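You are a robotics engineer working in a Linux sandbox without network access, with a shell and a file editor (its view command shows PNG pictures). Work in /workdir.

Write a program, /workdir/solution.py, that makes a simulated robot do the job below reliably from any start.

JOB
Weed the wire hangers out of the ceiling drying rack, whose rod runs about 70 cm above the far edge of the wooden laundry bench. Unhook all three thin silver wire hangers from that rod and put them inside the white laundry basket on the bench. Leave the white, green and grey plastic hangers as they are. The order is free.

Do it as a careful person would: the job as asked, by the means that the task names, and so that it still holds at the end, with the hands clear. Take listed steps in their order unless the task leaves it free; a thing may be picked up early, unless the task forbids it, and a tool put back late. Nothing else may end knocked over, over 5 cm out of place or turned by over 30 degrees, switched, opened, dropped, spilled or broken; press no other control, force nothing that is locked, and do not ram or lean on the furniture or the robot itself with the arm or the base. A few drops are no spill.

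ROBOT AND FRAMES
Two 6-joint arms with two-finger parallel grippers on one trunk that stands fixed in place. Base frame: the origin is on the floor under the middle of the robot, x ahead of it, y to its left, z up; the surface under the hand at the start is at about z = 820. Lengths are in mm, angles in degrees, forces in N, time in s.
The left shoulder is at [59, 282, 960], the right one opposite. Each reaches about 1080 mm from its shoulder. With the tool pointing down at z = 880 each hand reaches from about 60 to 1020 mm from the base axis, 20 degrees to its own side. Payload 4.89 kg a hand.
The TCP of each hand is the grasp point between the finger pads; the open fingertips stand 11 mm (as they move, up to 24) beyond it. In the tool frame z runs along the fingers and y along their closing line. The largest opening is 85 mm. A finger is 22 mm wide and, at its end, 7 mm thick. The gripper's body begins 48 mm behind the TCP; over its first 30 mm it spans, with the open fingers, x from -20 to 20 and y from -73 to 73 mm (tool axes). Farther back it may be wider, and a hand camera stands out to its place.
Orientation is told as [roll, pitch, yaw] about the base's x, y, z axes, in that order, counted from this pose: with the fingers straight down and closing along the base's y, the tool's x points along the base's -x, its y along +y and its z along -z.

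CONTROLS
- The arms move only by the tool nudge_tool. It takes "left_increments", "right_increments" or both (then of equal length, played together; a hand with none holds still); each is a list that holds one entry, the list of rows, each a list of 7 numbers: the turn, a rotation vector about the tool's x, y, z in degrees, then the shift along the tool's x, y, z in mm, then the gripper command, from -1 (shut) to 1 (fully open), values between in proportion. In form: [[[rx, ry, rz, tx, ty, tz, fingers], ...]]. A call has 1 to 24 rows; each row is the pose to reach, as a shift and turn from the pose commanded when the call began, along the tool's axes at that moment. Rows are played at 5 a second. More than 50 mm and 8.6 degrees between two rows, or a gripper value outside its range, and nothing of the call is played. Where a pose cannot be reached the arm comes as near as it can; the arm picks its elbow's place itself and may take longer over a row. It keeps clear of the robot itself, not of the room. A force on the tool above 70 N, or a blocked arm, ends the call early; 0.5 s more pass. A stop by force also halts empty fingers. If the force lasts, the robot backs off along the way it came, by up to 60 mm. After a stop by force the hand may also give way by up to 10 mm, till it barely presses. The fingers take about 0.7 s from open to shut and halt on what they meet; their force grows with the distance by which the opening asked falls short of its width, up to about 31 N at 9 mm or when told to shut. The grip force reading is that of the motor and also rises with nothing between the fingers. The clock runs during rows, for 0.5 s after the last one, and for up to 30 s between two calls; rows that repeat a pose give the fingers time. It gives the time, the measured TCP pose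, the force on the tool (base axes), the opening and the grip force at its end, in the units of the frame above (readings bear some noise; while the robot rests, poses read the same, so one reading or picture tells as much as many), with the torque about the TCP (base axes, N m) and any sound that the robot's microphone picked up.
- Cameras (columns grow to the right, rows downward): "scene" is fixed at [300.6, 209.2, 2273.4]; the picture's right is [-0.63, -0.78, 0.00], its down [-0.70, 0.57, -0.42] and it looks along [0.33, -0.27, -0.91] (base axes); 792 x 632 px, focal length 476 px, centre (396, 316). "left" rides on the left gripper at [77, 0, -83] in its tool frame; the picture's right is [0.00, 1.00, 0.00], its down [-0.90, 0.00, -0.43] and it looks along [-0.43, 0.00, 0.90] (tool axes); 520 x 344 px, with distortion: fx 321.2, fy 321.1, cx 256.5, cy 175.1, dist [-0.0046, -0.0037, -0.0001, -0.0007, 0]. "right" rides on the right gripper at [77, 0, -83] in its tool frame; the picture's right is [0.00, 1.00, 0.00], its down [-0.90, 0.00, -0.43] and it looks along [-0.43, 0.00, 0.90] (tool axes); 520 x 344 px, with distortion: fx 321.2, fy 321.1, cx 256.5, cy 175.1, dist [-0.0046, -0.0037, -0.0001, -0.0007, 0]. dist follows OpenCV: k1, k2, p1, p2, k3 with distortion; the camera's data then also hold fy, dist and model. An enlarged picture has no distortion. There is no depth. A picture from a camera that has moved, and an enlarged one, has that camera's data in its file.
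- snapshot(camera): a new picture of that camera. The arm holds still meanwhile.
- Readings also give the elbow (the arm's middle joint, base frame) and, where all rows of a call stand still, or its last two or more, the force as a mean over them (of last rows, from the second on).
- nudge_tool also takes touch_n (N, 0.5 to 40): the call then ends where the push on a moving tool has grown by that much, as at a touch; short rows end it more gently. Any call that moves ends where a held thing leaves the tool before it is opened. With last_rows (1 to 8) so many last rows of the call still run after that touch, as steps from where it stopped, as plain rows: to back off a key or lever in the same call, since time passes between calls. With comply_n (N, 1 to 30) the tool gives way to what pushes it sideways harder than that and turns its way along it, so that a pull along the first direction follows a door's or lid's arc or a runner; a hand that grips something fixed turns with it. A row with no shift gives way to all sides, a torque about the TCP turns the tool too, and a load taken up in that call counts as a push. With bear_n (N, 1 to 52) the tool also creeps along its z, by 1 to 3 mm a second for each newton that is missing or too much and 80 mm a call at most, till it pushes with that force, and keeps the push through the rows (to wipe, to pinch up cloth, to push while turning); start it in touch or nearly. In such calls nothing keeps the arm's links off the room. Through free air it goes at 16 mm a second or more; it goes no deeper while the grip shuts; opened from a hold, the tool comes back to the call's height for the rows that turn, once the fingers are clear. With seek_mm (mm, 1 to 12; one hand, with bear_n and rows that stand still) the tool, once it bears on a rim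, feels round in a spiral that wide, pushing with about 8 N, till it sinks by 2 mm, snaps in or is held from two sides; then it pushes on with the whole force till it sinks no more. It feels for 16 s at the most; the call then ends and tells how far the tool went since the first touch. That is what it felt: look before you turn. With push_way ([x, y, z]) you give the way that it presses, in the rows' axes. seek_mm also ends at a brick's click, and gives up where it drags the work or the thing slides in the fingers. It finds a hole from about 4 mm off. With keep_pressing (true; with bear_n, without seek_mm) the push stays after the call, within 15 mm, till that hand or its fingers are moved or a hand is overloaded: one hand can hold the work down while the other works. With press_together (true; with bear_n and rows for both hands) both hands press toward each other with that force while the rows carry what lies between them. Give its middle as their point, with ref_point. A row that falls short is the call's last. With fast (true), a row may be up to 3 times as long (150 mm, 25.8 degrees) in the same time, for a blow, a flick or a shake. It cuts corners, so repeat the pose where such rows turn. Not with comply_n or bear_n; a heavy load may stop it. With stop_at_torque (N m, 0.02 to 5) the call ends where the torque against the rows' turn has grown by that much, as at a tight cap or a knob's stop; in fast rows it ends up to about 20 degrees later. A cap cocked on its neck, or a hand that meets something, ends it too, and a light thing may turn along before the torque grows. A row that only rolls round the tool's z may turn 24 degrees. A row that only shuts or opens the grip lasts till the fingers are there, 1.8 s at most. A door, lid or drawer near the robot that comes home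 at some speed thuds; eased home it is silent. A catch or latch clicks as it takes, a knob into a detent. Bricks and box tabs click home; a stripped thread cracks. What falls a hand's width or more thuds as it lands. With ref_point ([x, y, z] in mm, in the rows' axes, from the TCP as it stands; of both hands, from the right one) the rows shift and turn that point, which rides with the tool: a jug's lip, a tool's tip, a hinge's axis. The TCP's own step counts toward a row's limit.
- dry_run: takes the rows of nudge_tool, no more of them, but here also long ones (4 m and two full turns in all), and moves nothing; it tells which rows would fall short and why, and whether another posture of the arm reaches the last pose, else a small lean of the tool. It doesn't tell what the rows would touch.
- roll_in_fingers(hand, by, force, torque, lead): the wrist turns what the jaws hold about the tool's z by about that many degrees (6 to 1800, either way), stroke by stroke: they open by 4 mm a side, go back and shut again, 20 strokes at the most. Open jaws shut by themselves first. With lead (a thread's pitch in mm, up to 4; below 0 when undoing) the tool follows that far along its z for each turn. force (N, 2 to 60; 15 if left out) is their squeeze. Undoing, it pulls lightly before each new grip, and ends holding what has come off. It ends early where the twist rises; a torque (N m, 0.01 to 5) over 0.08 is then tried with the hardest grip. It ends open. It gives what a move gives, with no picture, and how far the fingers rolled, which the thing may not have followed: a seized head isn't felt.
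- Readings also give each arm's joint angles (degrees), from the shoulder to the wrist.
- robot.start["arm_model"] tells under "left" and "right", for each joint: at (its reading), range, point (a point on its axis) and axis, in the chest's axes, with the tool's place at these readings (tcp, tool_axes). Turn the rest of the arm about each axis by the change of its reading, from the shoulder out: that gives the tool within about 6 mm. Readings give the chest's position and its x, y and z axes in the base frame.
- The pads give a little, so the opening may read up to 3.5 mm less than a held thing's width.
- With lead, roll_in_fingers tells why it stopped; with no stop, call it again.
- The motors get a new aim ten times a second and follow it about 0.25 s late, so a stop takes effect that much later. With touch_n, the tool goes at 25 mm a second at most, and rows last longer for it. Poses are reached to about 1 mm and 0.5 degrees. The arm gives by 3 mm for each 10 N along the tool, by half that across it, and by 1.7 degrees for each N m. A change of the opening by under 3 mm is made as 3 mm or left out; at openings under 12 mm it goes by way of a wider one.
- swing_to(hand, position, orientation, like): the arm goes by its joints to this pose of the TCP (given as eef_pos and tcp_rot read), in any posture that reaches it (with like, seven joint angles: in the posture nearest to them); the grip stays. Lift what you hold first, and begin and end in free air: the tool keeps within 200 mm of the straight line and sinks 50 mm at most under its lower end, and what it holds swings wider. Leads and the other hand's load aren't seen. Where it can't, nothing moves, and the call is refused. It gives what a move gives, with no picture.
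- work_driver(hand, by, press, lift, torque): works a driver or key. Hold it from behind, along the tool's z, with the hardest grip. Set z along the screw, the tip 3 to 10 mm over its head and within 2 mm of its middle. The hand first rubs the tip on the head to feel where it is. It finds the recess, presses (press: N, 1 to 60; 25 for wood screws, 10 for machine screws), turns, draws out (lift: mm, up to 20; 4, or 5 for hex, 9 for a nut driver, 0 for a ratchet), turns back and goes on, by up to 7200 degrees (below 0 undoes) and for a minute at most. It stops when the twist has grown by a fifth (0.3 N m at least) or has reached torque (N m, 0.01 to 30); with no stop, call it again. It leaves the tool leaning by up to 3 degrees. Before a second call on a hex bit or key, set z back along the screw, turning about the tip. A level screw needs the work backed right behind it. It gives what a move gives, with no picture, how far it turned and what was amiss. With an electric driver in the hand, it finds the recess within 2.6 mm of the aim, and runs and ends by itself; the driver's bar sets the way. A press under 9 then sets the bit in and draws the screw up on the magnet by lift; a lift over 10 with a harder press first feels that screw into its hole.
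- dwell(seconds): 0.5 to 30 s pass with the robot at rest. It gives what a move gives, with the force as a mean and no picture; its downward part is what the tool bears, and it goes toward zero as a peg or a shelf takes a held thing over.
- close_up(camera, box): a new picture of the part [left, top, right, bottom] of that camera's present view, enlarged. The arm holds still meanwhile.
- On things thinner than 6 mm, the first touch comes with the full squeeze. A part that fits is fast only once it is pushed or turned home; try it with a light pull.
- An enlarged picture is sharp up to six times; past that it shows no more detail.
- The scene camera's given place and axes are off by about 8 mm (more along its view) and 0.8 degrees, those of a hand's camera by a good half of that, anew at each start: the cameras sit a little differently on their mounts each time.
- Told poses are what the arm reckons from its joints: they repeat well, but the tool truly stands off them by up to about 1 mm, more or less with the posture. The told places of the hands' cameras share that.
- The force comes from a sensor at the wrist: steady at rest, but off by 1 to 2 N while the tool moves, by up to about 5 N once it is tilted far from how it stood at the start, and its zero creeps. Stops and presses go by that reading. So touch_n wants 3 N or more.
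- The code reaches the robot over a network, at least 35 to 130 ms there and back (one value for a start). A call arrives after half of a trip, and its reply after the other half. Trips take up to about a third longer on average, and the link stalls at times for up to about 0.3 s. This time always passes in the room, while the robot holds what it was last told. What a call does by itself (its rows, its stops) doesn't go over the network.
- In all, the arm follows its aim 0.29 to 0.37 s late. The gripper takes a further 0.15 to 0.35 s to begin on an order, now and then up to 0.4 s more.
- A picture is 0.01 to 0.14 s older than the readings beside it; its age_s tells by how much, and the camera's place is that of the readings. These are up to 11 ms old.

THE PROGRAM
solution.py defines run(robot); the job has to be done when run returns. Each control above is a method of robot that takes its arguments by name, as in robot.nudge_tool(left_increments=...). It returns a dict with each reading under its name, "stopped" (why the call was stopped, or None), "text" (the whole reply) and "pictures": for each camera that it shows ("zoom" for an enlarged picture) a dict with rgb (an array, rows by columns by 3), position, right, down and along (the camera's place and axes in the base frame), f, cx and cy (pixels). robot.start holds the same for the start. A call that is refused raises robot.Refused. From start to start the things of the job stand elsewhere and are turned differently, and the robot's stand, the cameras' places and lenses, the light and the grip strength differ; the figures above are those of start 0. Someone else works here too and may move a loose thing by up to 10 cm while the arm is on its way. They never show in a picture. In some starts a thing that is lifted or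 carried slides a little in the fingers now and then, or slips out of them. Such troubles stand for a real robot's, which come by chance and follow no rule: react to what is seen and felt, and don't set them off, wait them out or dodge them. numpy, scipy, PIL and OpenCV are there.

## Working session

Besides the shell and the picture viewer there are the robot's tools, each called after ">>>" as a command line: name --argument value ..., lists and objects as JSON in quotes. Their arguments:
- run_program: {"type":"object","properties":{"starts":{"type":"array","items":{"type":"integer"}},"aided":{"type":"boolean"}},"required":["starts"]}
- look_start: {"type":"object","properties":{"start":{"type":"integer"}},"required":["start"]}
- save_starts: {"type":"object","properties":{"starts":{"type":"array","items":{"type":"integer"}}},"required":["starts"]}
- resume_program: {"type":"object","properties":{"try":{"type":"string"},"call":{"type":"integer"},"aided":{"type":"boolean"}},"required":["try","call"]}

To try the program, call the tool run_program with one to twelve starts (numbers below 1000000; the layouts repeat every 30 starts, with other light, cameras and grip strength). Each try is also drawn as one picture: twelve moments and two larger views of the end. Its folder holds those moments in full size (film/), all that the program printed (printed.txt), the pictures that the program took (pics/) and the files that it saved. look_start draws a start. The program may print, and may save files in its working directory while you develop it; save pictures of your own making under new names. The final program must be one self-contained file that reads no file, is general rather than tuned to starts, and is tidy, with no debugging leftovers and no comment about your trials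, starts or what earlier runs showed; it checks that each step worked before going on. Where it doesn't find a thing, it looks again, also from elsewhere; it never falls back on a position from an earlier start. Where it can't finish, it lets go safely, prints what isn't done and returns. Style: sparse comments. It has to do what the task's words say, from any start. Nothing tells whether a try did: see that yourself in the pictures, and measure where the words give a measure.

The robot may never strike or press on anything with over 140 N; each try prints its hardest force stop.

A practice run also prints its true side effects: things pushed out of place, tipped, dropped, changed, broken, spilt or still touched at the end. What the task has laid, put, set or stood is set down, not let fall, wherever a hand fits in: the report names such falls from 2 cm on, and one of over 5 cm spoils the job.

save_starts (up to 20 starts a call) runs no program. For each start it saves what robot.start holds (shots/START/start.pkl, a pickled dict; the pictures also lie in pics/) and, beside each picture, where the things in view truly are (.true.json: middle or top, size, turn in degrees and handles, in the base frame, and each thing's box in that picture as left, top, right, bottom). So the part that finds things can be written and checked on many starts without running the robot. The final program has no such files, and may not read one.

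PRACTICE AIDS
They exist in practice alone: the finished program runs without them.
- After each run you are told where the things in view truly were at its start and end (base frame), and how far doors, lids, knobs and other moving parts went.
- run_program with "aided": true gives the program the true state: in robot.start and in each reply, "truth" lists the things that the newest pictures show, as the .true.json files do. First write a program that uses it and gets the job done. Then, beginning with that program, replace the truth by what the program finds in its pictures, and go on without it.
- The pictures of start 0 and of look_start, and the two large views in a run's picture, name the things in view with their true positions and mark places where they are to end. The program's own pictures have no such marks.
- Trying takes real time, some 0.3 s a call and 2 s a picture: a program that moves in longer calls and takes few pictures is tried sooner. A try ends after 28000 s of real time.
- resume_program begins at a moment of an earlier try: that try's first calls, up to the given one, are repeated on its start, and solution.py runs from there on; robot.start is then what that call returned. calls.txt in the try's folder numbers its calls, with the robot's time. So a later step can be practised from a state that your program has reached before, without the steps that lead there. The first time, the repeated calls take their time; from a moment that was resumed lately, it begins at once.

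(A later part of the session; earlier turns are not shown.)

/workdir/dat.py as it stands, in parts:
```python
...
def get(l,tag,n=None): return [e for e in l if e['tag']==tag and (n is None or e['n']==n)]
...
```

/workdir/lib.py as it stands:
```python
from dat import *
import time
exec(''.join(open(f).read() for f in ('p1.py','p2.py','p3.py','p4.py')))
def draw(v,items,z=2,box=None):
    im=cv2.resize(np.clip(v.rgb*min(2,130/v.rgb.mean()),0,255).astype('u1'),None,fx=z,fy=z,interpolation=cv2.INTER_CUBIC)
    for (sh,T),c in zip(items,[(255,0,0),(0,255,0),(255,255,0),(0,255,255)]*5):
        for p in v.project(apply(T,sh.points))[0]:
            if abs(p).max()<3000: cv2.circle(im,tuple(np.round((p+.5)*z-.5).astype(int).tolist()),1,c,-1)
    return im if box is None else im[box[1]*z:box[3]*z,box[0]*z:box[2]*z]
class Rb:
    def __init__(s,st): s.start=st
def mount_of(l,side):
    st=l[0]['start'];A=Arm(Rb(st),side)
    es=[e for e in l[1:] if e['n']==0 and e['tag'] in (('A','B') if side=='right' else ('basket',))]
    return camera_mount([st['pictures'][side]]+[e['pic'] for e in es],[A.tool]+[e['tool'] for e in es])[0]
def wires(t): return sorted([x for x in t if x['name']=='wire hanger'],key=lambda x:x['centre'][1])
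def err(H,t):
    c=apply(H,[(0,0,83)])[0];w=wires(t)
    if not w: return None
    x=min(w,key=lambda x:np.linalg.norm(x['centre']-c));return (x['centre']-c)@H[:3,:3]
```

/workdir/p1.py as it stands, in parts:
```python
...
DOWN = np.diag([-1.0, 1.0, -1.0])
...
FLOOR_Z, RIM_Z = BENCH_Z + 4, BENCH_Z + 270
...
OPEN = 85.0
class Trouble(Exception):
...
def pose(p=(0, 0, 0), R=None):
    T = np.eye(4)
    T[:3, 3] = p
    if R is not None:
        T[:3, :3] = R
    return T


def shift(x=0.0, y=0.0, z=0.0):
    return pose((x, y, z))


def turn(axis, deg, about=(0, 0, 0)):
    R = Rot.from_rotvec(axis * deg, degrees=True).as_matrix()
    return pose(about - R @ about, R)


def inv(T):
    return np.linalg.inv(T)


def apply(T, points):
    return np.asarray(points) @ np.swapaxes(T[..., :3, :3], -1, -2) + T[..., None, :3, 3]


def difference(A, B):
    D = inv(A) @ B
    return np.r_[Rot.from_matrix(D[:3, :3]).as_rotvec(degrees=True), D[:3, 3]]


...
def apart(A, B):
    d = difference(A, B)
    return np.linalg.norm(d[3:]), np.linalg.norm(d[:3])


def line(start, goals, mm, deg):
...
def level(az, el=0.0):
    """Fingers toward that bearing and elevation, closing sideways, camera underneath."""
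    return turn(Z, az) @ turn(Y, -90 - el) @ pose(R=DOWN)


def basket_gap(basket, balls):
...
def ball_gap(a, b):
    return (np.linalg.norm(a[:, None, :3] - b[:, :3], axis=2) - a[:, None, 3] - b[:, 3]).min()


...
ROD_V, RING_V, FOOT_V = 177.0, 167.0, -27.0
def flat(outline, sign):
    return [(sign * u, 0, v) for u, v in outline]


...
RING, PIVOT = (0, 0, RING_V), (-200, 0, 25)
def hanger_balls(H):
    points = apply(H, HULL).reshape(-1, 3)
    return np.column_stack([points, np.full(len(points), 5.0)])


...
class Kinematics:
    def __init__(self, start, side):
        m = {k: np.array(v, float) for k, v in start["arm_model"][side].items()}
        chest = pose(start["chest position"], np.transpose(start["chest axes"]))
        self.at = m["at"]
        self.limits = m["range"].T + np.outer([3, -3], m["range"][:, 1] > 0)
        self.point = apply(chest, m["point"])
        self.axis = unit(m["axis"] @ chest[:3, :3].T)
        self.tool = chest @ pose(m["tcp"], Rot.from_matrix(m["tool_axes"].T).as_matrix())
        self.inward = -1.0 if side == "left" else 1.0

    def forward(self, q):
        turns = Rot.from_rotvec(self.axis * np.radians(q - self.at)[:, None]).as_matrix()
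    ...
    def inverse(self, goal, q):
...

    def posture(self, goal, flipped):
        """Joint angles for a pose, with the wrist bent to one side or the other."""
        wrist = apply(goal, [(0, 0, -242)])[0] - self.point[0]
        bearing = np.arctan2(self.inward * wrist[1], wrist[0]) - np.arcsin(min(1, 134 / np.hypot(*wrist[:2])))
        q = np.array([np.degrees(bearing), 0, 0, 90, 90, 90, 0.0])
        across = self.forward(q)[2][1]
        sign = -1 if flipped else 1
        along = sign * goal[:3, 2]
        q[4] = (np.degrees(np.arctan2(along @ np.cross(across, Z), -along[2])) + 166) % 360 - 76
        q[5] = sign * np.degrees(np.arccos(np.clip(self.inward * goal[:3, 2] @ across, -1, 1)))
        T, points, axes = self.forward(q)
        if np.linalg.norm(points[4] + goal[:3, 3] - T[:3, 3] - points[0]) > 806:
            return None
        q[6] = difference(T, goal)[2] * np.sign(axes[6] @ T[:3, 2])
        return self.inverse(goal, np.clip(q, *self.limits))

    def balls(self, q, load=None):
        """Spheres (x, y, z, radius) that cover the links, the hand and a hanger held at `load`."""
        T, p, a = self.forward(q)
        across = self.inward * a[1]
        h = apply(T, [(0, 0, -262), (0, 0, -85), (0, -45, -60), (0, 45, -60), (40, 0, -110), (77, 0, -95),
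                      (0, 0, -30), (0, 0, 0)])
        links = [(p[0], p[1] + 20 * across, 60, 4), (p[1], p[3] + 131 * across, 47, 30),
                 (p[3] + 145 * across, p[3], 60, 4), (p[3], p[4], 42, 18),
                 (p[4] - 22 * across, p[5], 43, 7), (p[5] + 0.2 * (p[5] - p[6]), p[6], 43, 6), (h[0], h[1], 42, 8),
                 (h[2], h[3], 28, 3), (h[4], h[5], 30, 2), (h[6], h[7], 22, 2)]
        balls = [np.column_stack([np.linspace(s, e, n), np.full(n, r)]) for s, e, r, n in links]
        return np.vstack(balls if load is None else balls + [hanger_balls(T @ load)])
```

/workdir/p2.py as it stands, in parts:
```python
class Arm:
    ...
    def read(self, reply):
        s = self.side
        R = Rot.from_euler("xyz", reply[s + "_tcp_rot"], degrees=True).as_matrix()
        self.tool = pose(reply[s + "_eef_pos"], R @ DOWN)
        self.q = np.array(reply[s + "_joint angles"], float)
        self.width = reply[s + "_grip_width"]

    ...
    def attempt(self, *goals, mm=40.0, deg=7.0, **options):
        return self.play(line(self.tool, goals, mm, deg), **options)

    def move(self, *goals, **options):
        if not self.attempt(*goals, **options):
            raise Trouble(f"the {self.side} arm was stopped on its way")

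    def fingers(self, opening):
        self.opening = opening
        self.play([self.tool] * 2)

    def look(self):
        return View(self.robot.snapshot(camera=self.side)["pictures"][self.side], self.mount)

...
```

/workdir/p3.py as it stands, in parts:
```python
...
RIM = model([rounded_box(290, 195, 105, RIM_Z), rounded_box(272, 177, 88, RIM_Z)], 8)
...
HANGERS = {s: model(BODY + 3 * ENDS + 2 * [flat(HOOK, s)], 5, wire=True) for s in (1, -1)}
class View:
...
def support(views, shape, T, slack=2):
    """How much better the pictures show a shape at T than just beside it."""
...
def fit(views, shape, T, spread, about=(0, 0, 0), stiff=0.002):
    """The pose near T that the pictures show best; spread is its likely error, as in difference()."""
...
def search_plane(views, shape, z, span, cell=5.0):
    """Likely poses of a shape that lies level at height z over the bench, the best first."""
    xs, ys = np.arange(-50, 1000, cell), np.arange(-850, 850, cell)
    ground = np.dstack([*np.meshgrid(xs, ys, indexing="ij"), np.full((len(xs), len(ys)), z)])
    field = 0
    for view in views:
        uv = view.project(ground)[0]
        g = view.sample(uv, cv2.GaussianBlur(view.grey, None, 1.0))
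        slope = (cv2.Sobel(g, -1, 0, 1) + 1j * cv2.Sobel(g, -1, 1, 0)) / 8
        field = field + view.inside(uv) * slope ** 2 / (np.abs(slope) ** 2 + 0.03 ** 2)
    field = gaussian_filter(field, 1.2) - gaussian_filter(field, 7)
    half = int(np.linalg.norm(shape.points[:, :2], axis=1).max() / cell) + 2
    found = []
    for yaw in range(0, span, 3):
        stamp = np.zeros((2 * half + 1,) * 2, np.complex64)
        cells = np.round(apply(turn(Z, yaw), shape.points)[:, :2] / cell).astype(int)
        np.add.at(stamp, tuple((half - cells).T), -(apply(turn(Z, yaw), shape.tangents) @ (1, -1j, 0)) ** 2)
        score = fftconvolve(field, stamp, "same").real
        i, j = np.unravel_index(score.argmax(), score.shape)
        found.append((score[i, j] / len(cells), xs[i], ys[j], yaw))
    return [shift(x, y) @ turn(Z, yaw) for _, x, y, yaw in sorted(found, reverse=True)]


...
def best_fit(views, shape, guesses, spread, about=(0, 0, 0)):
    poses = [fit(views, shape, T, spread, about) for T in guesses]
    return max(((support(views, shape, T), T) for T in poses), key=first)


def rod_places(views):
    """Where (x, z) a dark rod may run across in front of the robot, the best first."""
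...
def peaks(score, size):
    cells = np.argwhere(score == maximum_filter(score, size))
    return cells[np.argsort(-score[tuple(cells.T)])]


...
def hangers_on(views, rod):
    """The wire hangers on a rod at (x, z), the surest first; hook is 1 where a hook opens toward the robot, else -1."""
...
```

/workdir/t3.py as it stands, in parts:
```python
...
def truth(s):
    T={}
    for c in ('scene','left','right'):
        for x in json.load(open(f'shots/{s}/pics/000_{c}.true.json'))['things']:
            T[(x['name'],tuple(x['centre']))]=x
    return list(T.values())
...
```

```bash
cd /workdir && cat > p4.py <<'E'


# ---------------------------------------------------------------- planning

END_GRIP = shift(-164, 0, 60) @ level(0, 24) @ shift(z=-5)
WATCH = shift(-65, 0, -120)
LEAN, LANDING_TILT = 18.0, 8.0
PARK = pose((130, -280, 1620)) @ level(0, 70) @ shift(z=242)
STANDBY = pose((380, 300, 1390), DOWN)


def hook_grip(skew):
    """The tool in the hanger's frame: jaws across the hook, the hand leaning away from its camera."""
    return pose(RING) @ turn(Y, skew) @ turn(X, -LEAN) @ turn(Z, 90) @ pose(R=DOWN)


def tipping(foot, skew, tipped=80, lean=0, slant=0, steps=1):
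    """Tool poses that tip a hanger over its lower edge while the hook swivels about an axis of that slant."""
    axis = turn(Y, slant)[:3, 0]
    return [foot @ shift(y=drag) @ turn(X, -a) @ shift(z=-FOOT_V) @ turn(axis, a - b + LEAN, RING) @ hook_grip(skew)
            for a, b, drag in np.linspace((LANDING_TILT, LANDING_TILT + LEAN, 0), (tipped, lean, 6), steps + 1)]


def unhooking(H, hook):
    """Tool poses that take the hook up, over the rod and down beside it."""
    aside = 47 if hook > 0 else 56
    path = [(0, 14), (0, 17), (4, 26), (11, 34), (24, 46), (40, 45), (aside, 28), (aside, -42)]
    return [H @ shift(hook * u, 0, v) @ END_GRIP for u, v in path]


def sagging(grip):
    """Where a hanger that is held by its end is in the tool's frame, and where it may sink to."""
    return np.array([inv(grip) @ turn(Y, sag, PIVOT) for sag in (0, 12)])


def looking(eye, target):
    """The tool, camera on top, that shows the target a little above the fingers."""
    d = np.subtract(target, eye)
    az, el = np.degrees([np.arctan2(d[1], d[0]), np.arctan2(d[2], np.hypot(*d[:2]))])
    return pose(eye) @ level(az, el + 18) @ shift(-77, 0, 83)


def upright(p):
    return pose(p[:3]) @ turn(Z, p[3]) @ turn(Y, p[4]) @ turn(X, p[5])


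def bearings(H):
    return np.r_[H[:3, 3], Rot.from_matrix(H[:3, :3]).as_euler("ZYX", degrees=True)]


class Room:
    def __init__(self):
        self.basket = None
        self.rod = None

    def gap(self, balls, other=None, rack=True):
        gaps = [999.0]
        if self.basket is not None:
            gaps.append(basket_gap(self.basket, balls))
        if self.rod is not None and rack:
            d = self.rod - (240, 213) - balls[:, [0, 2]]
            gaps.append((np.linalg.norm(np.maximum(d, 0), axis=1) + np.minimum(d.max(1), 0) - balls[:, 3]).min())
        if other is not None:
            gaps.append(ball_gap(balls, other) - 15)
        return min(gaps)

    def follow(self, kin, q, poses, load=None, **options):
        """The least clearance along these poses, and the joint angles at their end."""
        least = np.inf
        for T in poses:
            q, before = kin.inverse(T, q), q
            if q is None or np.abs(q - before).max() > 45:
                return -np.inf, before
            least = min(least, self.gap(kin.balls(q, load), **options))
        return least, q

    def route(self, arm, goal, other):
        kin = arm.kin
        q = kin.posture(goal)
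        if q is None:
            raise Trouble(f"the {arm.side} hand cannot reach its goal")

        def by_joints(a, b):
            return [kin.forward(v)[0] for v in np.linspace(a, b, int(np.abs(b - a).max() / 7) + 2)[1:]]

        def ways():
            if arm.q[5] * q[5] > 0 and abs(q[6] - arm.q[6]) < 170:
                yield line(arm.tool, [goal], 40, 7)
            yield by_joints(arm.q, q)
            for swing, lift, fold in ((0, -15, 0), (0, 0, -20), (0, -25, 15), (0, -20, -15), (20, -10, 0)):
                via = (arm.q + q) / 2 + [swing, lift, 0, fold, 0, 0, 0]
                yield by_joints(arm.q, via) + by_joints(via, q)

        wanted = min([35] + [self.gap(kin.balls(v, arm.load), other) - 3 for v in (arm.q, q)])
        best = (-np.inf, None)
        for way in ways():
            best = max(best, (self.follow(kin, arm.q, way, arm.load, other=other)[0], way), key=first)
            if best[0] >= wanted:
                break
        if best[0] < 12: note("route gap", arm.side, best[0], wanted)  #DBG
        if best[0] < min(wanted - 5, 0):
            raise Trouble(f"the {arm.side} arm has no free way")
        return best[1][:-1] + [goal]

    def carry(self, kin, q, grip, start, goal, other=None):
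        """A way on which the hanger keeps hanging straight, turned whichever way round the wrist allows."""
        a, b = bearings(start), bearings(goal)
        ways = []
        short = (b[3] - a[3] + 180) % 360 - 180
        for spin, part in itertools.product((short, short - 360 * np.sign(short)), (1, 0.6, 0.3, 0)):
            b[3] = a[3] + spin
            spun = np.r_[a[:3] + part * (b - a)[:3], b[3], part * b[4:]]
            way = [upright(p) @ grip for s, e in ((a, spun), (spun, b))
                   for p in np.linspace(s, e, int(np.linalg.norm((e - s) / np.repeat([30, 7], 3))) + 2)[1:]]
            gap = self.follow(kin, q, way, inv(grip), other=other)[0]
            ways.append((gap, way))
            if gap > 20:
                break
        return max(ways, key=first)

    def foot(self, side):
        return self.basket @ turn(Z, 180 * side) @ shift(0, -102, FLOOR_Z)

    def way_down(self, kin, q, foot, skew, slants):
        """How flat the arm has room to lay the hanger, best about the first of the slants."""
        ways = []
        for tipped in (82, 78, 74, 70):
            for lean, slant in itertools.product((0, -10, -20), slants):
                gap = self.follow(kin, q, tipping(foot, skew, tipped, lean, slant, 3))[0]
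                score = min(gap, 14) + 0.1 * gap + tipped - 0.4 * abs(slant - slants[0])
                ways.append((score, gap, (tipped, lean, slant)))
            if max(ways)[1] > 14:
                break
        return max(ways)

    def swivel_plan(self, kin, H, hook):
        """How far to turn a hanger on its hook so that the upper arm stays clear of the basket."""
        plans = []
        for angle in (0, 7, -7, -14, -21):
            T = H @ turn(Z, angle)
            q = kin.posture(T @ END_GRIP)
            if q is not None and (angle == 0 or -22 < bearings(T)[3] < 6):
                gap = self.follow(kin, q, unhooking(T, hook)[-3:], rack=False)[0]
                plans.append((min(gap, 14) - 0.1 * abs(angle), gap, angle))
        _, gap, angle = max(plans, default=(0, -np.inf, 0))
        note("swivel", gap, angle)  #DBG
        if gap < -25:
            raise Trouble("a hanger is out of reach")
        return angle

    def retreat(self, arm, H, other):
        """Out of the rack and down, for a hanger that hung at H."""
        ways = []
        for yaw, aside in ((0, -20), (-10, -20), (-20, -20), (-20, 20), (10, -20)):
            places = [shift(-50, 0, -45), shift(-170, -20, -60), shift(-300, aside, -120) @ turn(Z, yaw) @ turn(Y, 12)]
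            way = line(arm.tool, [H @ T @ END_GRIP for T in places], 25, 5)
            gap, q = self.follow(arm.kin, arm.q, way[:4], rack=False)
            gap = self.follow(arm.kin, q, way[4:], inv(END_GRIP), other=other, rack=False)[0]
            ways.append((min(gap, 22), way))
        note("retreat", [round(max(w[0], -99)) for w in ways])  #DBG
        return max(ways, key=first)[1]

    def lay_plan(self, kin, skews=(0, 12, -12)):
        """How a hanger that hangs from this arm enters the basket, lands on edge and is tipped flat."""
        plans = []
        for side, skew in itertools.product((0, 1), skews):
            foot, grip = self.foot(side), hook_grip(skew)
            landing = tipping(foot, skew)[0]
            q = kin.posture(landing)
            if q is None:
                continue
            ways_in = []
            for tilt in (0, 12, -12, 22, -22, 30, -30):
                entry = foot @ shift(tilt, 30, RIM_Z - FLOOR_Z + 62 + 2.6 * abs(tilt)) @ turn(Y, tilt)
                way = line(landing, [entry @ grip], 60, 10)
                gap, end = self.follow(kin, q, way)
                gap = min([gap] + [self.gap(hanger_balls(T @ inv(grip))) + 12 for T in way])
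                ways_in.append((min(gap, 22) + 0.3 * min(end[3], 35) - 0.05 * abs(tilt), gap, entry, end[6]))
            score_in, gap_in, entry, wrist = max(ways_in, key=first)
            score_down, gap_down, how = self.way_down(kin, q, foot, skew, [0.7 * skew, 0] if skew else [0])
            plan = SimpleNamespace(gap=min(gap_in, gap_down), side=side, entry=entry, wrist=wrist, skew=skew)
            plan.dbg = (foot[:2, 1], np.array([gap_in, gap_down, skew, bearings(entry)[4], *how, wrist]))  #DBG
            plans.append((score_in + score_down - 0.2 * abs(skew) - 0.01 * abs(wrist), plan))
        plan = max(plans, key=first, default=(0, None))[1]
        if plan is None or plan.gap < 0:
            raise Trouble("the floor of the basket is out of reach")
        note("lay", *plan.dbg)  #DBG
        return plan

    def meeting(self, giver, taker, lay, held):
        """Where a hanger that is held by its end changes hands, and how its hook is taken."""
        plans = []
        grip = hook_grip(lay.skew)
        for place in itertools.product((380, 430, 480), (10, 80, 150, 220), (1215, 1260), (30, 45, 60, 75), (12, 22, 32), [0]):
            H = upright(place)
            qg = giver.posture(H @ held)
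            if qg is None or qg[5] > -30:
                continue
            room = min(self.gap(giver.balls(qg, sagging(held))), self.follow(giver, qg, [H @ held @ shift(z=-110)])[0])
            for facing in (0, 180) if room > 5 else ():
                take = H @ turn(Z, facing) @ grip
                qt = taker.posture(take @ WATCH)
                if qt is not None and abs(qt[6]) < 150:
                    gap, q = self.follow(taker, qt, [take @ WATCH, take], other=giver.balls(qg))
                    score = min(gap, room, 35) + 0.3 * min(qt[3], 35) - 0.05 * abs(q[6] - lay.wrist) - 0.2 * place[4]
                    plans.append((score - 0.01 * place[1], H, facing, q))
        for _, H, facing, q in sorted(plans, key=first, reverse=True)[:40]:
            if self.carry(taker, q, grip, H @ turn(Z, facing), lay.entry)[0] > min(15, lay.gap - 3):
                note("meeting", bearings(H), facing, _, q)  #DBG
                return SimpleNamespace(place=H, facing=facing, take=turn(Z, facing) @ grip)
        raise Trouble("the hands have no place to meet")
E
python - <<'E'
s=open('/workdir/p1.py').read()
s=s.replace('''closing sideways, camera underneath."""
    return turn(Z, az) @ turn(Y, -90 - el) @ pose(R=DOWN)''','''closing sideways, camera on top."""
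    return turn(Z, az) @ turn(Y, -90 - el) @ pose(R=DOWN) @ turn(Z, 180)''')
open('/workdir/p1.py','w').write(s)
s=open('/workdir/lib.py').read()
s=s.replace("def draw(","def note(*a,**k): print('   ',*a)\ndef draw(",1)
a=s.index('def mount_of');b=s.index('def wires')
s=s[:a]+"def mount_of(l,side): return Arm(Rb(l[0]['start']),side).mount\n"+s[b:]
open('/workdir/lib.py','w').write(s)
E
cat > u2.py <<'E'
from lib import *
from t3 import truth
np.set_printoptions(precision=0)
for s,dx,dy in [(s,0,0) for s in (0,1,3,5,7,11,12,15,18,24)]+[(5,0,-100),(1,80,0),(0,0,-100),(0,80,0),(12,0,100)]:
    d=pickle.load(open(f'shots/{s}/start.pkl','rb'));t=truth(s)
    b=[x for x in t if 'laundry' in x['name']][0];B=shift(dx,dy)@shift(*b['centre'][:2])@turn(Z,b['yaw'])
    KL,KR=Kinematics(d,'left'),Kinematics(d,'right');W=Room();W.basket=B;W.rod=np.array([940,1503.]);t0=time.time()
    print(s,dx,dy,bearings(B)[[0,1,3]])
    try:
        p=W.lay_plan(KL)
        m=W.meeting(KR,KL,p,END_GRIP)
        qp=KR.posture(PARK);q=KL.posture(p.entry@hook_grip(p.skew))
        print('    park',qp,W.gap(KR.balls(qp)),[round(ball_gap(KL.balls(KL.inverse(T,q),inv(hook_grip(p.skew)) if k<2 else None),KR.balls(qp))) for k,T in enumerate([p.entry@hook_grip(p.skew)]+tipping(W.foot(p.side),p.skew))],round(time.time()-t0,1))
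    except Trouble as e: print('   ',e)
E
python u2.py
```

```text
0 0 0 [530. -51. -12.]Traceback (most recent call last):
  File "/workdir/u2.py", line 10, in <module>
    p=W.lay_plan(KL)
  File "<string>", line 630, in lay_plan
TypeError: Kinematics.posture() missing 1 required positional argument: 'flipped'
```

View /workdir/start0/pics/000_scene.png

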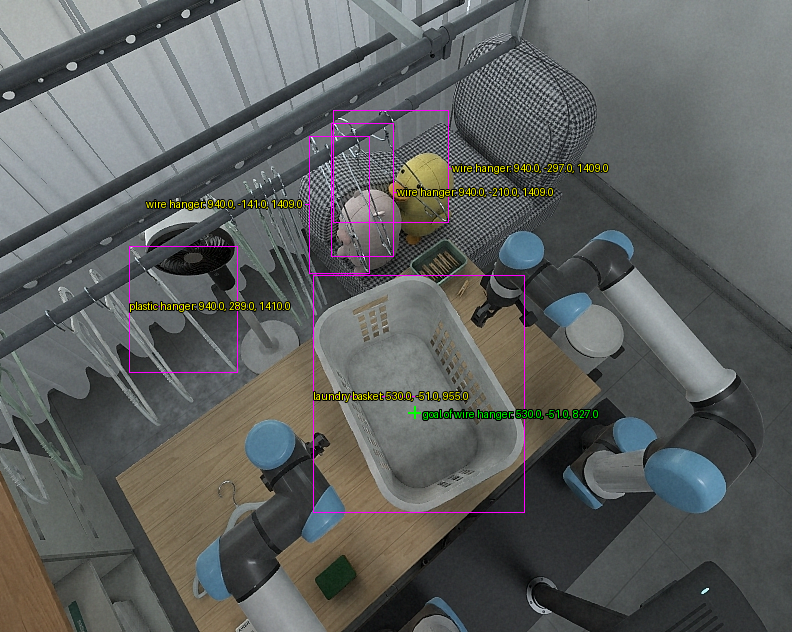

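```bash
cd /workdir && python - <<'E'
s=open('p1.py').read()
s=s.replace('''        self.inward = -1.0 if side == "left" else 1.0
''','''        self.inward = -1.0 if side == "left" else 1.0
        self.bend = -self.inward
''').replace('''    def posture(self, goal, flipped):
        """Joint angles for a pose, with the wrist bent to one side or the other."""''','''    def posture(self, goal):
        """Joint angles for a pose, elbow up and the wrist bent to the side that this arm works with."""''').replace('''        sign = -1 if flipped else 1
        along = sign *''','''        along = self.bend *''').replace("q[5] = sign *","q[5] = self.bend *").replace("20 * across, 60, 4)","20 * across, 72, 4)")
open('p1.py','w').write(s)
E
python u2.py
```

```text
0 0 0 [530. -51. -12.]
    lay [-0. -1.] [ 27.  23.   0.  12.  82.   0.   0. -63.]
    meeting [ 380.  150. 1215.   30.   12.    0.] 0 32.08654694209404 [  5.  -8.   0.  63.  57.  68. 127.]
    park [  4. -32.   0.  64.  12. -92.  -4.] 186.36752440784113 [290, 391, 335] 3.5
1 0 0 [ 357. -420.   89.]
    lay [-1.  0.] [  43.   15.   12.   30.   70.    0.    8. -119.]
    meeting [ 380.  150. 1215.   45.   12.   -0.] 0 28.806162644099643 [ -1. -10.   0.  66.  52.  61. 136.]
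    park [  5. -32.   0.  64.  12. -92.  -4.] 61.61617811554129 [186, 209, 88] 1.9
3 0 0 [ 380. -149.  -90.]
    lay [1. 0.] [ 47.  31.   0. -12.  82. -10.   0.  39.]
    meeting [ 380.  150. 1215.   30.   12.    0.] 0 37.22259509485183 [  5.  -8.   0.  63.  57.  68. 127.]
    park [  4. -32.   0.  64.  12. -92.  -4.] 92.85740118528952 [212, 166, 266] 1.6
5 0 0 [ 356. -250.  -90.]
    lay [-1. -0.] [  45.   34.    0.   22.   82.  -20.    0. -130.]
    meeting [ 380.   80. 1215.   30.   12.    0.] 0 28.910065492277194 [ 15.  -4.   0.  61.  62.  69. 138.]
    park [  4. -32.   0.  64.  12. -92.  -4.] 60.67873684210531 [213, 233, 99] 2.5
7 0 0 [ 352. -135.   83.]
    lay [ 1. -0.] [ 47.  34.   0. -12.  82. -10.   0.  32.]
    meeting [ 380.  150. 1215.   30.   12.    0.] 0 36.86139480998341 [  5.  -8.   0.  63.  56.  68. 127.]
    park [  4. -31.   0.  64.  12. -92.  -4.] 45.638471576431016 [224, 120, 244] 1.7
11 0 0 [ 407. -162.   74.]
    lay [ 1. -0.] [ 43.  34.   0. -30.  82. -10.   0.   2.]
    meeting [ 380.  150. 1215.   30.   12.    0.] 0 35.37288663879756 [  5.  -8.   0.  63.  57.  68. 127.]
    park [  4. -31.   0.  64.  12. -92.  -4.] 76.08034651679182 [254, 147, 287] 2.3
12 0 0 [374. 107. -91.]
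    lay [ 1. -0.] [ 50.  34.   0.   0.  82. -20.   0.  25.]
    meeting [ 380.   80. 1215.   45.   12.   -0.] 0 35.849241075598194 [ 15.  -8.   0.  66.  69.  71. 154.]
    park [  5. -31.   0.  64.  12. -92.  -4.] 159.4296520666561 [285, 218, 395] 1.6
15 0 0 [ 336. -110.   92.]
    lay [1. 0.] [ 50.  34.   0.   0.  82. -10.   0.  50.]
    meeting [ 380.  220. 1215.   30.   12.    0.] 0 37.66584408934026 [ -7. -10.   0.  64.  50.  69. 115.]
    park [  5. -32.   0.  64.  12. -92.  -4.] 57.62445455781324 [183, 132, 241] 1.5
18 0 0 [ 352. -234.   88.]
    lay [-1.  0.] [  47.   34.    0.   12.   82.  -20.    0. -131.]
    meeting [ 380.   80. 1215.   30.   12.    0.] 0 28.857065044243317 [ 15.  -4.   0.  61.  62.  69. 138.]
    park [  4. -32.   0.  64.  12. -91.  -4.] 51.571837093152254 [174, 234, 97] 1.8
24 0 0 [ 337. -250.  -90.]
    lay [-1. -0.] [  45.   34.    0.   22.   82.  -20.    0. -129.]
    meeting [ 380.   80. 1215.   30.   12.    0.] 0 28.972179453938598 [ 15.  -4.   0.  61.  62.  69. 138.]
    park [  4. -32.   0.  64.  12. -92.  -4.] 41.66315789473691 [201, 222, 81] 1.8
5 0 -100 [ 356. -350.  -90.]
    lay [-1. -0.] [  43.   15.    0.   30.   82.  -10.    0. -125.]
    meeting [ 380.   80. 1215.   30.   12.    0.] 0 29.169607942058317 [ 15.  -4.   0.  61.  62.  69. 138.]
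    park [  4. -32.   0.  64.  12. -92.  -4.] 60.67873684210531 [188, 225, 92] 2.0
1 80 0 [ 437. -420.   89.]
    lay [-1.  0.] [  43.    6.   12.   30.   70.    0.    8. -123.]
    meeting [ 380.  150. 1215.   45.   12.   -0.] 0 28.613529221422418 [ -1. -10.   0.  66.  52.  61. 136.]
    park [  5. -32.   0.  64.  12. -92.  -4.] 141.60399372805261 [252, 232, 156] 1.6
0 0 -100 [ 530. -151.  -12.]
    lay [-0. -1.] [ 27.  23.  12.  12.  82.   0.   8. -54.]
    the hands have no place to meet
0 80 0 [610. -51. -12.]
    lay [-0. -1.] [ 24.  23.  12.  12.  82.   0.   8. -67.]
    the hands have no place to meet
12 0 100 [374. 207. -91.]
    lay [ 1. -0.] [ 50.  34.   0.   0.  82. -10.   0.  12.]
    meeting [ 380.   80. 1215.   45.   12.   -0.] 0 35.18659880053346 [ 15.  -8.   0.  66.  69.  71. 154.]
    park [  5. -31.   0.  64.  12. -92.  -4.] 230.10494509550767 [342, 284, 384] 2.3
```

```bash
cd /workdir && sed -i 's/PARK = pose((130, -280, 1620))/PARK = pose((155, -280, 1630))/' p4.py && cat > w7.py <<'E'
from lib import *
from t3 import truth
np.set_printoptions(precision=0)
s,dx,dy=0,80,0
d=pickle.load(open(f'shots/{s}/start.pkl','rb'));t=truth(s)
b=[x for x in t if 'laundry' in x['name']][0];B=shift(dx,dy)@shift(*b['centre'][:2])@turn(Z,b['yaw'])
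KL,KR=Kinematics(d,'left'),Kinematics(d,'right');W=Room();W.basket=B;W.rod=np.array([940,1503.]);t0=time.time()
p=W.lay_plan(KL);g=hook_grip(p.skew);H=upright((380,150,1215,30,12,0));q=KL.posture(H@g)
print(bearings(p.entry),KL.posture(p.entry@g))
gap,way=W.carry(KL,q,g,H,p.entry);print(gap)
for T in way:
    q=KL.inverse(T,q)
    if q is None: print(bearings(T@inv(g)));break
    print(q,W.gap(KL.balls(q,inv(g))))
E
python w7.py
```

```text
    lay [-0. -1.] [ 24.  23.  12.  12.  82.   0.   8. -67.]
[ 613.   22. 1183.  168.   12.    0.] [ 34.  19.   0.  45.  80. 116. -67.]
11.565736816147364
[  3.  -0.   0.  55.  41.  64. 116.] 84.3457810776699
[  4.   2.   0.  51.  38.  65. 110.] 78.58047864788207
[  6.   5.   0.  48.  35.  67. 105.] 74.85119954628223
[ 7.  7.  0. 44. 32. 69. 99.] 73.63380353788806
[ 9. 10.  0. 41. 30. 70. 94.] 76.34512060089051
[11. 12.  0. 37. 27. 72. 89.] 82.45034537918022
[12. 14.  0. 34. 25. 74. 84.] 91.39416425449114
[14. 16.  0. 31. 23. 76. 79.] 102.39946812412309
[15. 18.  0. 28. 21. 79. 74.] 114.67835022183456
[17. 20.  0. 25. 19. 81. 69.] 117.81947486768743
[19. 21.  0. 22. 18. 83. 64.] 118.22058634783079
[20. 22.  0. 20. 17. 85. 59.] 118.46513891925545
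[22. 23.  0. 19. 16. 87. 54.] 118.55090960385692
[23. 23.  0. 18. 16. 89. 49.] 118.48698831964822
[24. 23.  0. 18. 16. 92. 44.] 116.23541090784823
[26. 23.  0. 19. 17. 94. 39.] 106.81795162247104
[27. 22.  0. 21. 18. 96. 33.] 98.71183924555348
[28. 21.  0. 23. 20. 98. 28.] 92.7455518497965
[ 29.  19.   0.  26.  22. 100.  22.] 89.65149371926503
[ 30.  18.   0.  28.  24. 102.  16.] 89.8502098469565
[ 31.  16.   0.  31.  27. 104.  11.] 93.28898938785612
[ 32.  14.   0.  34.  29. 105.   4.] 99.46524705717167
[ 33.  12.   0.  37.  32. 107.  -2.] 107.61702729887257
[ 33.  10.   0.  40.  35. 108.  -8.] 117.06351210899783
[ 34.   8.   0.  43.  38. 109. -15.] 119.27804128304092
[ 34.   7.   0.  45.  41. 110. -22.] 119.88039877120977
[ 34.   5.   0.  48.  45. 111. -29.] 118.16146013425262
[ 35.   3.   0.  51.  48. 112. -36.] 111.60108682708669
[ 35.   1.   0.  53.  51. 112. -44.] 106.71043886335725
[ 34.  -1.   0.  56.  54. 112. -52.] 104.16034932263192
[ 34.  -2.   0.  58.  58. 112. -59.] 104.42562699513823
[ 34.  -4.   0.  60.  61. 111. -67.] 107.64613458992932
[ 34.  -2.   0.  60.  63. 112. -67.] 104.71695230724596
[ 34.   0.   0.  59.  65. 112. -67.] 84.88708484814651
[ 34.   2.   0.  58.  68. 112. -67.] 65.05380373477797
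[ 34.   5.   0.  56.  70. 113. -67.] 45.95356668661124
[ 34.   7.   0.  55.  72. 113. -67.] 30.745530680821716
[ 34.   9.   0.  53.  73. 114. -67.] 19.70109561073997
[ 34.  12.   0.  52.  75. 114. -67.] 13.997988149695402
[ 34.  14.   0.  50.  77. 115. -67.] 11.565736816147364
[ 34.  17.   0.  48.  79. 115. -67.] 11.807247341046605
[ 34.  19.   0.  45.  80. 116. -67.] 12.091939184184639
```

```bash
cd /workdir && python - <<'E'
s=open('p4.py').read()
a=s.index("        for _, H, facing, q in sorted(plans")
s=s[:a]+'''        for wanted, (_, H, facing, q) in itertools.product((15, 0), sorted(plans, key=first, reverse=True)[:25]):
            if self.carry(taker, q, grip, H @ turn(Z, facing), lay.entry)[0] > wanted:
                note("meeting", bearings(H), facing, round(_), q)  #DBG
                return SimpleNamespace(place=H, facing=facing, take=turn(Z, facing) @ grip)
        raise Trouble("the hands have no place to meet")
'''
open('p4.py','w').write(s)
E
cat > p5.py <<'E'


# ---------------------------------------------------------------- the job

WANTED = 3
RACK_EYES = [[(480, -290, 1330), (470, -30, 1400), (500, -150, 1600)],
             [(430, -280, 1520), (450, 20, 1560), (520, -170, 1310)]]
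BASKET_EYES = [((240, -190, 1600), (450, -190, RIM_Z)), ((260, -20, 1620), (430, 60, RIM_Z)),
               ((240, -290, 1620), (400, -420, RIM_Z))]


class Job:
    """The right hand unhooks each hanger by its end; the left takes it by the hook and lays it down."""

    def __init__(self, robot):
        self.robot = robot
        self.giver, self.taker = Arm(robot, "right"), Arm(robot, "left")
        self.room = Room()
        self.laid = 0

    def go(self, arm, goal, **pace):
        other = self.taker if arm is self.giver else self.giver
        arm.move(*self.room.route(arm, goal, other.balls()), **pace)

    def scene(self):
        return View(self.robot.snapshot(camera="scene")["pictures"]["scene"])

    def search_basket(self, near, far):
        guesses = search_plane(near + far, RIM, RIM_Z, 180)[:6]
        fits = [fit(near, RIM, T, (0, 0, 2.5, 15, 15, 0)) for T in guesses]
        scores = [support(near, RIM, T, 3) + 0.5 * best_fit(far, RIM, [T], (0, 0, 1, 12, 12, 0))[0] for T in fits]
        score, basket = max(zip(scores, fits), key=first)
        note("basket search", np.round(np.array(scores) * 100), B=basket)  #DBG
        if score > 0.35:
            self.room.basket = basket
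        return score > 0.35

    def find_basket(self):
        near = [View(self.robot.start["pictures"][arm.side], arm.mount) for arm in (self.giver, self.taker)]
        self.go(self.taker, STANDBY)
        for eye, target in BASKET_EYES:
            self.go(self.giver, looking(eye, target))
            near.append(self.giver.look())
            if self.search_basket(near, [self.scene()]):
                return
        raise Trouble("the basket was not found")

    def basket_moved(self, view):
        before = self.room.basket
        score, basket = best_fit([view], RIM, [before], (0, 0, 0.7, 4, 4, 0))
        note("basket check", round(score, 2), B=basket)  #DBG
        if score > 0.25:
            self.room.basket = basket
        else:
            self.search_basket([view], [self.scene()])
        return np.linalg.norm(self.room.basket[:3, 3] - before[:3, 3]) > 15

    def survey(self):
        """The rightmost wire hanger on the rod."""
        room, missing, found = self.room, WANTED - self.laid, []
        for eyes in RACK_EYES:
            views = []
            for eye in eyes[::-1]:
                self.go(self.giver, looking(eye, (900, -210, 1410)))
                views.append(self.giver.look())
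            for rod in rod_places(views)[:4] if room.rod is None else [room.rod]:
                found = max(hangers_on(views, rod)[:missing], found, key=len)
                if len(found) == missing:
                    break
            if found:
                room.rod = np.mean([h.pose[[0, 2], 3] for h in found], axis=0) + (0, ROD_V)
            if len(found) == missing:
                break
        if not found:
            raise Trouble("no more wire hangers were found on the rod")
        return min(found, key=lambda h: h.pose[1, 3])

    def grasp(self, hanger):
        """Take the near end, after swivelling the hanger between the half-open fingers if need be."""
        arm = self.giver
        swivel = self.room.swivel_plan(arm.kin, hanger.pose, hanger.hook)

        def around_end(angle):
            return hanger.pose @ turn(Z, angle) @ turn(Z, swivel - angle, PIVOT) @ END_GRIP @ shift(z=-50)

        ready = shift(-100) @ around_end(0)
        self.go(arm, ready)
        score, hanger.pose = best_fit([arm.look()], HANGERS[hanger.hook], [hanger.pose], (0.3, 0, 1, 0, 4, 1))
        note("pre", round(score, 2), H=hanger.pose)  #DBG
        if score < 0.3:
            return False
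        arm.opening = 24
        arm.move(around_end(0) @ shift(z=-35), mm=20)
        way = [around_end(angle) for angle in np.linspace(0, swivel, abs(swivel) // 2 + 1)]
        hanger.pose = hanger.pose @ turn(Z, swivel)
        arm.move(*way, hanger.pose @ END_GRIP, mm=12)
        arm.fingers(0)
        score = best_fit([arm.look()], HANGERS[hanger.hook], [hanger.pose], (0.5, 0, 0.5, 0, 2, 3))[0]
        note("grip", arm.width, round(score, 2), H=hanger.pose)  #DBG
        if 1.5 < arm.width < 6 and score > 0.2 and self.unhook(hanger):
            return True
        arm.fingers(24)
        arm.move(arm.tool @ shift(z=-85), mm=12)
        arm.opening = OPEN
        arm.move(ready)
        return False

    def unhook(self, hanger):
        arm = self.giver
        way = [hanger.pose @ END_GRIP] + unhooking(hanger.pose, hanger.hook)
        if arm.attempt(*way[1:], mm=5, touch_n=6):
            return True
        reached = int(np.argmin([apart(arm.tool, T)[0] for T in way[:-1]]))
        arm.move(*way[reached::-1], mm=7)
        return False

    def hand_over(self, hanger, lay, meeting):
        giver, taker, room = self.giver, self.taker, self.room
        giver.load = sagging(END_GRIP)
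        giver.move(*room.retreat(giver, hanger.pose, taker.balls()))
        self.go(giver, meeting.place @ END_GRIP, mm=30, deg=6)
        shape = HANGERS[hanger.hook]
        for _ in range(4):
            if giver.width < 1.5:
                giver.load = None
                raise Trouble("a hanger slipped out of the right hand")
            self.go(taker, meeting.place @ meeting.take @ WATCH)
            views = [taker.look()]
            guesses = [meeting.place @ turn(Y, sag, PIVOT) for sag in range(0, 31, 6)]
            score, H = best_fit(views, shape, guesses, (1, 3, 1, 5, 3, 5), PIVOT)
            way = line(taker.tool, [H @ meeting.take @ shift(z=-70), H @ meeting.take], 40, 7)
            gap = room.follow(taker.kin, taker.q, way, other=giver.kin.balls(giver.q))[0]
            note("meet", round(score, 2), round(max(gap, -99)), difference(meeting.place, H), H=H)  #DBG
            if score > 0.25 and gap > 5:
                for back in (70, 25):
                    taker.move(H @ meeting.take @ shift(z=-back), mm=25)
                    views.append(taker.look())
                    H = fit(views, shape, H, (1, 2, 1, 3, 2, 4), RING)
                note("near", H=H)  #DBG
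                taker.move(H @ meeting.take, mm=15)
                taker.fingers(0)
                if 46 < taker.width < 58:
                    break
                taker.fingers(OPEN)
                taker.move(taker.tool @ shift(z=-70))
            elif score > 0.25:
                held = inv(H) @ giver.tool
                giver.load = sagging(held)
                meeting = room.meeting(giver.kin, taker.kin, lay, held)
                self.go(taker, STANDBY)
                self.go(giver, meeting.place @ held, mm=30, deg=6)
        else:
            raise Trouble("the left hand could not take a hanger over")
        giver.fingers(30)
        giver.load, taker.load = None, inv(hook_grip(lay.skew))
        giver.move(giver.tool @ shift(z=-110))
        giver.opening = OPEN
        self.go(giver, PARK)
        return -hanger.hook if meeting.facing else hanger.hook

    def check_hold(self, hook):
        """See how the hanger has rolled and swung in the left hand; gives the grip's skew and the view."""
        arm = self.taker
        view = arm.look()
        guesses = [arm.tool @ arm.load @ turn(Y, roll, RING) for roll in (0, -10, 10)]
        score, H = best_fit([view], HANGERS[hook], guesses, (3, 4, 2, 1, 3, 2), RING)
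        note("hold", arm.width, round(score, 2), difference(guesses[0] @ pose(RING), H @ pose(RING)), H=H)  #DBG
        if arm.width < 1.5:
            arm.load = None
            raise Trouble("a hanger slipped out of the left hand")
        if score > 0.25:
            arm.load = inv(arm.tool) @ H
        return np.degrees(np.arcsin(arm.load[1, 2])), view

    def bring(self, hook, lay):
        arm, room = self.taker, self.room
        skew = self.check_hold(hook)[0]
        for _ in range(3):
            grip = hook_grip(lay.skew)
            gap, way = room.carry(arm.kin, arm.q, grip, arm.tool @ inv(grip), lay.entry, self.giver.balls())
            if gap < 0:
                raise Trouble("the left arm has no free way to the basket")
            arm.move(*way)
            skew, view = self.check_hold(hook)
            if not self.basket_moved(view):
                return lay, skew
            lay = room.lay_plan(arm.kin, [skew])
        raise Trouble("the basket does not stay in its place")

    def lay_down(self, hook, lay, skew):
        arm, room = self.taker, self.room
        foot = room.foot(lay.side) @ shift(y=5 - 5 * self.laid)
        for _ in range(4):
            slant = 0.7 * skew + 5 * hook
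            arm.move(shift(z=38) @ tipping(foot, skew)[0], mm=30, deg=5)
            _, gap, how = room.way_down(arm.kin, arm.q, foot, skew, [slant, slant / 2, 0])
            arc = tipping(foot, skew, *how, 24)
            for force in (3, 5):
                arm.attempt(shift(z=-12) @ arc[0], mm=2, touch_n=force)
                rise = arm.tool[2, 3] - arc[0][2, 3]
                if rise < 14:
                    break
            note("down", round(skew), round(max(gap, -99)), np.array(how), "rise", round(rise))  #DBG
            before, skew = skew, self.check_hold(hook)[0]
            if abs(skew - before) < 3.5:
                break
        arc = [shift(z=rise * (1 - 0.6 * k / 24)) @ T for k, T in enumerate(arc)]
        arm.move(*arc[:12])
        arm.attempt(*arc[12:], touch_n=4)
        arm.look(); note("flat", round(arm.tool[2, 3] - FLOOR_Z), H=foot @ shift(y=6) @ turn(X, -how[0]) @ shift(z=27))  #DBG
        arm.fingers(70)
        arm.load = None
        arm.move(arm.tool @ shift(z=-60), lay.entry @ hook_grip(lay.skew))
        arm.look(); note("free", H=foot @ shift(y=6) @ turn(X, -90) @ shift(0, -2, 27))  #DBG
        arm.opening = OPEN
        self.laid += 1

    def work(self):
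        giver, taker, room = self.giver, self.taker, self.room
        self.find_basket()
        for _ in range(WANTED + 4):
            hanger = self.survey()
            lay = room.lay_plan(taker.kin)
            meeting = room.meeting(giver.kin, taker.kin, lay, END_GRIP)
            self.go(taker, meeting.place @ meeting.take @ WATCH)
            if self.grasp(hanger):
                hook = self.hand_over(hanger, lay, meeting)
                self.lay_down(hook, *self.bring(hook, lay))
            self.go(taker, STANDBY)
            if self.laid == WANTED:
                return
        raise Trouble("a hanger would not come off the rod")


def run(robot):
    job = Job(robot)
    try:
        job.work()
    except (Trouble, robot.Refused) as trouble:
        print(f"Not done: {trouble}.")
    print(f"{job.laid} of {WANTED} wire hangers are in the basket.")
E
cat > dev.py <<'E'


import pickle, traceback
np.set_printoptions(precision=1, suppress=True, linewidth=200, legacy='1.25')
LOG, TXT, LAST = [], [], {}
def note(*a, H=None, B=None):
    t = LAST.get('truth'); a = list(a)
    if t and H is not None:
        c = apply(H, [(0, 0, 83)])[0]; w = [x for x in t if x['name'] == 'wire hanger']
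        if w:
            x = min(w, key=lambda x: np.linalg.norm(x['centre'] - c))
            a += ['err', (x['centre'] - c) @ H[:3, :3], round((x['yaw'] - bearings(H)[3] + 90) % 180 - 90, 1), x['tilt'], x['foot_top_z']]
    elif H is not None: a += [bearings(H)]
    if B is not None:
        w = [x for x in t or [] if 'laundry' in x['name']]
        a += ['err', w[0]['centre'][:2] - B[:2, 3], round((w[0]['yaw'] - bearings(B)[3] + 90) % 180 - 90, 1)] if w else [bearings(B)[[0, 1, 3]]]
    LOG.append(dict(tag=a[0], args=a[1:], H=H, B=B))
    TXT.append(f"{LAST.get('n', 0):3} {LAST.get('time_s', 0):6.1f} " + ' '.join(map(str, a)))
class Spy:
    def __init__(s, r): s.r = r; s.start = r.start; s.Refused = r.Refused
    def __getattr__(s, k):
        def f(**kw):
            r = getattr(s.r, k)(**kw)
            LAST['n'] = LAST.get('n', 0) + 1; LAST['time_s'] = r.get('time_s', 0)
            if r.get('pictures'):
                LAST['truth'] = r.get('truth')
                for c, p in r['pictures'].items():
                    p = dict(p); p['png'] = cv2.imencode('.png', p.pop('rgb'))[1]
                    LOG.append(dict(tag='pic', cam=c, pic=p, truth=r.get('truth'), n=LAST['n'], r={k: v for k, v in r.items() if k.startswith(('left', 'right'))}))
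            ex = [l[:110] for l in r['text'].split('\n') if any(w in l for w in ('heard', 'sound', 'leant', 'leaves', 'left the', 'slid'))]
            if ex: note('!!', ex)
            return r
        return f
real_run = run
def run(robot):
    LOG.append(dict(tag='start', start=dict(robot.start))); LAST['truth'] = robot.start.get('truth')
    try: real_run(Spy(robot))
    except Exception: print(traceback.format_exc()[-900:])
    finally:
        pickle.dump(LOG, open('log.pkl', 'wb')); open('log.txt', 'w').write('\n'.join(TXT) + '\n')
E
cat > mk.sh <<'E'
#!/bin/sh
cd /workdir
if [ "$1" = final ]; then cat p1.py p2.py p3.py p4.py p5.py | grep -v '#DBG' > solution.py; else cat p1.py p2.py p3.py p4.py p5.py dev.py > solution.py; fi
python -c "import ast;ast.parse(open('solution.py').read())" && wc -l solution.py
E
chmod +x mk.sh
python - <<'E'
s=open('/workdir/p3.py').read()
s=s.replace('''        i, j = np.unravel_index(score.argmax(), score.shape)
        found.append((score[i, j] / len(cells), xs[i], ys[j], yaw))
    return [shift(x, y) @ turn(Z, yaw) for _, x, y, yaw in sorted(found, reverse=True)]''','''    return [shift(xs[i], ys[j]) @ turn(Z, 3 * k) for k, i, j in peaks(np.array(scores), 9)[:20]]''').replace('''        score = fftconvolve(field, stamp, "same").real
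''','''        scores.append(fftconvolve(field, stamp, "same").real)
''').replace('''    found = []
    for yaw in range(0, span''','''    scores = []
    for yaw in range(0, span''')
open('/workdir/p3.py','w').write(s)
E
./mk.sh; python - <<'E'
from lib import *
for sk in (0,12): print(np.degrees(np.arcsin(inv(hook_grip(sk))[1,2])))
exec(open('p5.py').read())
d=pickle.load(open('shots/7/start.pkl','rb'));J=Job(Rb(d));R=J.giver
for e,t in BASKET_EYES+[(e,(900,-210,1410)) for e in sum(RACK_EYES,[])]:
    way=J.room.route(R,looking(e,t),J.taker.kin.balls(J.taker.kin.posture(STANDBY)));q=R.q;lo=9999
    for T in way: q=R.kin.inverse(T,q);b=R.kin.balls(q)[40:];lo=min(lo,(b[:,2]-b[:,3]).min())
    print(e,q,len(way),lo,ball_gap(R.kin.balls(q),J.taker.kin.balls(J.taker.kin.posture(STANDBY))));R.q=q;R.tool=T
print(J.taker.kin.posture(STANDBY))
E
```

```text
951 solution.py
-3.931381792444097e-15
11.999999999999995Traceback (most recent call last):
  File "<stdin>", line 6, in <module>
  File "<string>", line 540, in route
lib.Trouble: the right hand cannot reach its goal
```

```bash
cd /workdir && python - <<'E'
from lib import *
exec(open('p5.py').read())
d=pickle.load(open('shots/7/start.pkl','rb'));J=Job(Rb(d));R=J.giver
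for e,t in [((x,y,z),(x+170,ty,1090)) for x in (280,320,360) for y,ty in((-190,-190),(-20,60),(-290,-420)) for z in (1600,)]:
    T=looking(e,t);print(e,t,apply(T,[(0,0,-242)]),R.kin.posture(T))
E
```

```text
(280, -190, 1600) (450, -190, 1090) [[ 123.6 -190.  1682.2]] None
(280, -20, 1600) (450, 60, 1090) [[ 136.3  -87.6 1677.3]] None
(280, -290, 1600) (450, -420, 1090) [[ 151.2 -191.5 1670.2]] None
(320, -190, 1600) (490, -190, 1090) [[ 163.6 -190.  1682.2]] None
(320, -20, 1600) (490, 60, 1090) [[ 176.3  -87.6 1677.3]] None
(320, -290, 1600) (490, -420, 1090) [[ 191.2 -191.5 1670.2]] None
(360, -190, 1600) (530, -190, 1090) [[ 203.6 -190.  1682.2]] None
(360, -20, 1600) (530, 60, 1090) [[ 216.3  -87.6 1677.3]] None
(360, -290, 1600) (530, -420, 1090) [[ 231.2 -191.5 1670.2]] None
```

```bash
cd /workdir && python - <<'E'
from lib import *
exec(open('p5.py').read())
d=pickle.load(open('shots/7/start.pkl','rb'));J=Job(Rb(d));R=J.giver
for e,t in [((x,y,z),(x+dx,ty,1090)) for x,dx in ((250,170),(250,260)) for y,ty in((-200,-190),(-60,60),(-290,-400)) for z in (1580,1540,1500)]:
    T=looking(e,t);print(e,t,apply(T,[(0,0,-242)]),R.kin.posture(T))
for e in sum(RACK_EYES,[]): print(e,R.kin.posture(looking(e,(900,-210,1410))))
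E
```

```text
(250, -200, 1580) (420, -190, 1090) [[  92.9 -209.2 1660.2]] None
(250, -200, 1540) (420, -190, 1090) [[  90.7 -209.4 1615.9]] None
(250, -200, 1500) (420, -190, 1090) [[  88.4 -209.5 1570.7]] None
(250, -60, 1580) (420, 60, 1090) [[ 117.3 -153.7 1649.5]] None
(250, -60, 1540) (420, 60, 1090) [[ 115.6 -154.9 1604.3]] None
(250, -60, 1500) (420, 60, 1090) [[ 113.7 -156.2 1558.2]] None
(250, -290, 1580) (420, -400, 1090) [[ 114.2 -202.1 1651. ]] None
(250, -290, 1540) (420, -400, 1090) [[ 112.4 -201.  1606. ]] None
(250, -290, 1500) (420, -400, 1090) [[ 110.5 -199.7 1560.1]] None
(250, -200, 1580) (510, -190, 1090) [[  82.3 -206.5 1635.2]] None
(250, -200, 1540) (510, -190, 1090) [[  80.4 -206.5 1589.1]] None
(250, -200, 1500) (510, -190, 1090) [[  78.5 -206.6 1542. ]] None
(250, -60, 1580) (510, 60, 1090) [[  95.7 -131.2 1628.3]] None
(250, -60, 1540) (510, 60, 1090) [[  94.2 -131.9 1581.8]] None
(250, -60, 1500) (510, 60, 1090) [[  92.7 -132.6 1534.4]] None
(250, -290, 1580) (510, -400, 1090) [[  93.8 -223.9 1629.3]] None
(250, -290, 1540) (510, -400, 1090) [[  92.2 -223.2 1582.9]] None
(250, -290, 1500) (510, -400, 1090) [[  90.6 -222.6 1535.6]] None
(480, -290, 1330) [ -4.2 -16.4   0.  120.3  43.3 -76.8   7.3]
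(470, -30, 1400) [  41.4    7.8    0.    86.3   42.6 -148.1  -34.1]
(500, -150, 1600) [  27.6   15.4    0.    30.6  -52.8 -125.8    5.2]
(430, -280, 1520) [ -4.4 -20.8   0.   84.8 -20.9 -77.2   1.1]
(450, 20, 1560) None
(520, -170, 1310) [  17.9    1.1    0.   110.4   56.5 -109.9  -13.4]
```

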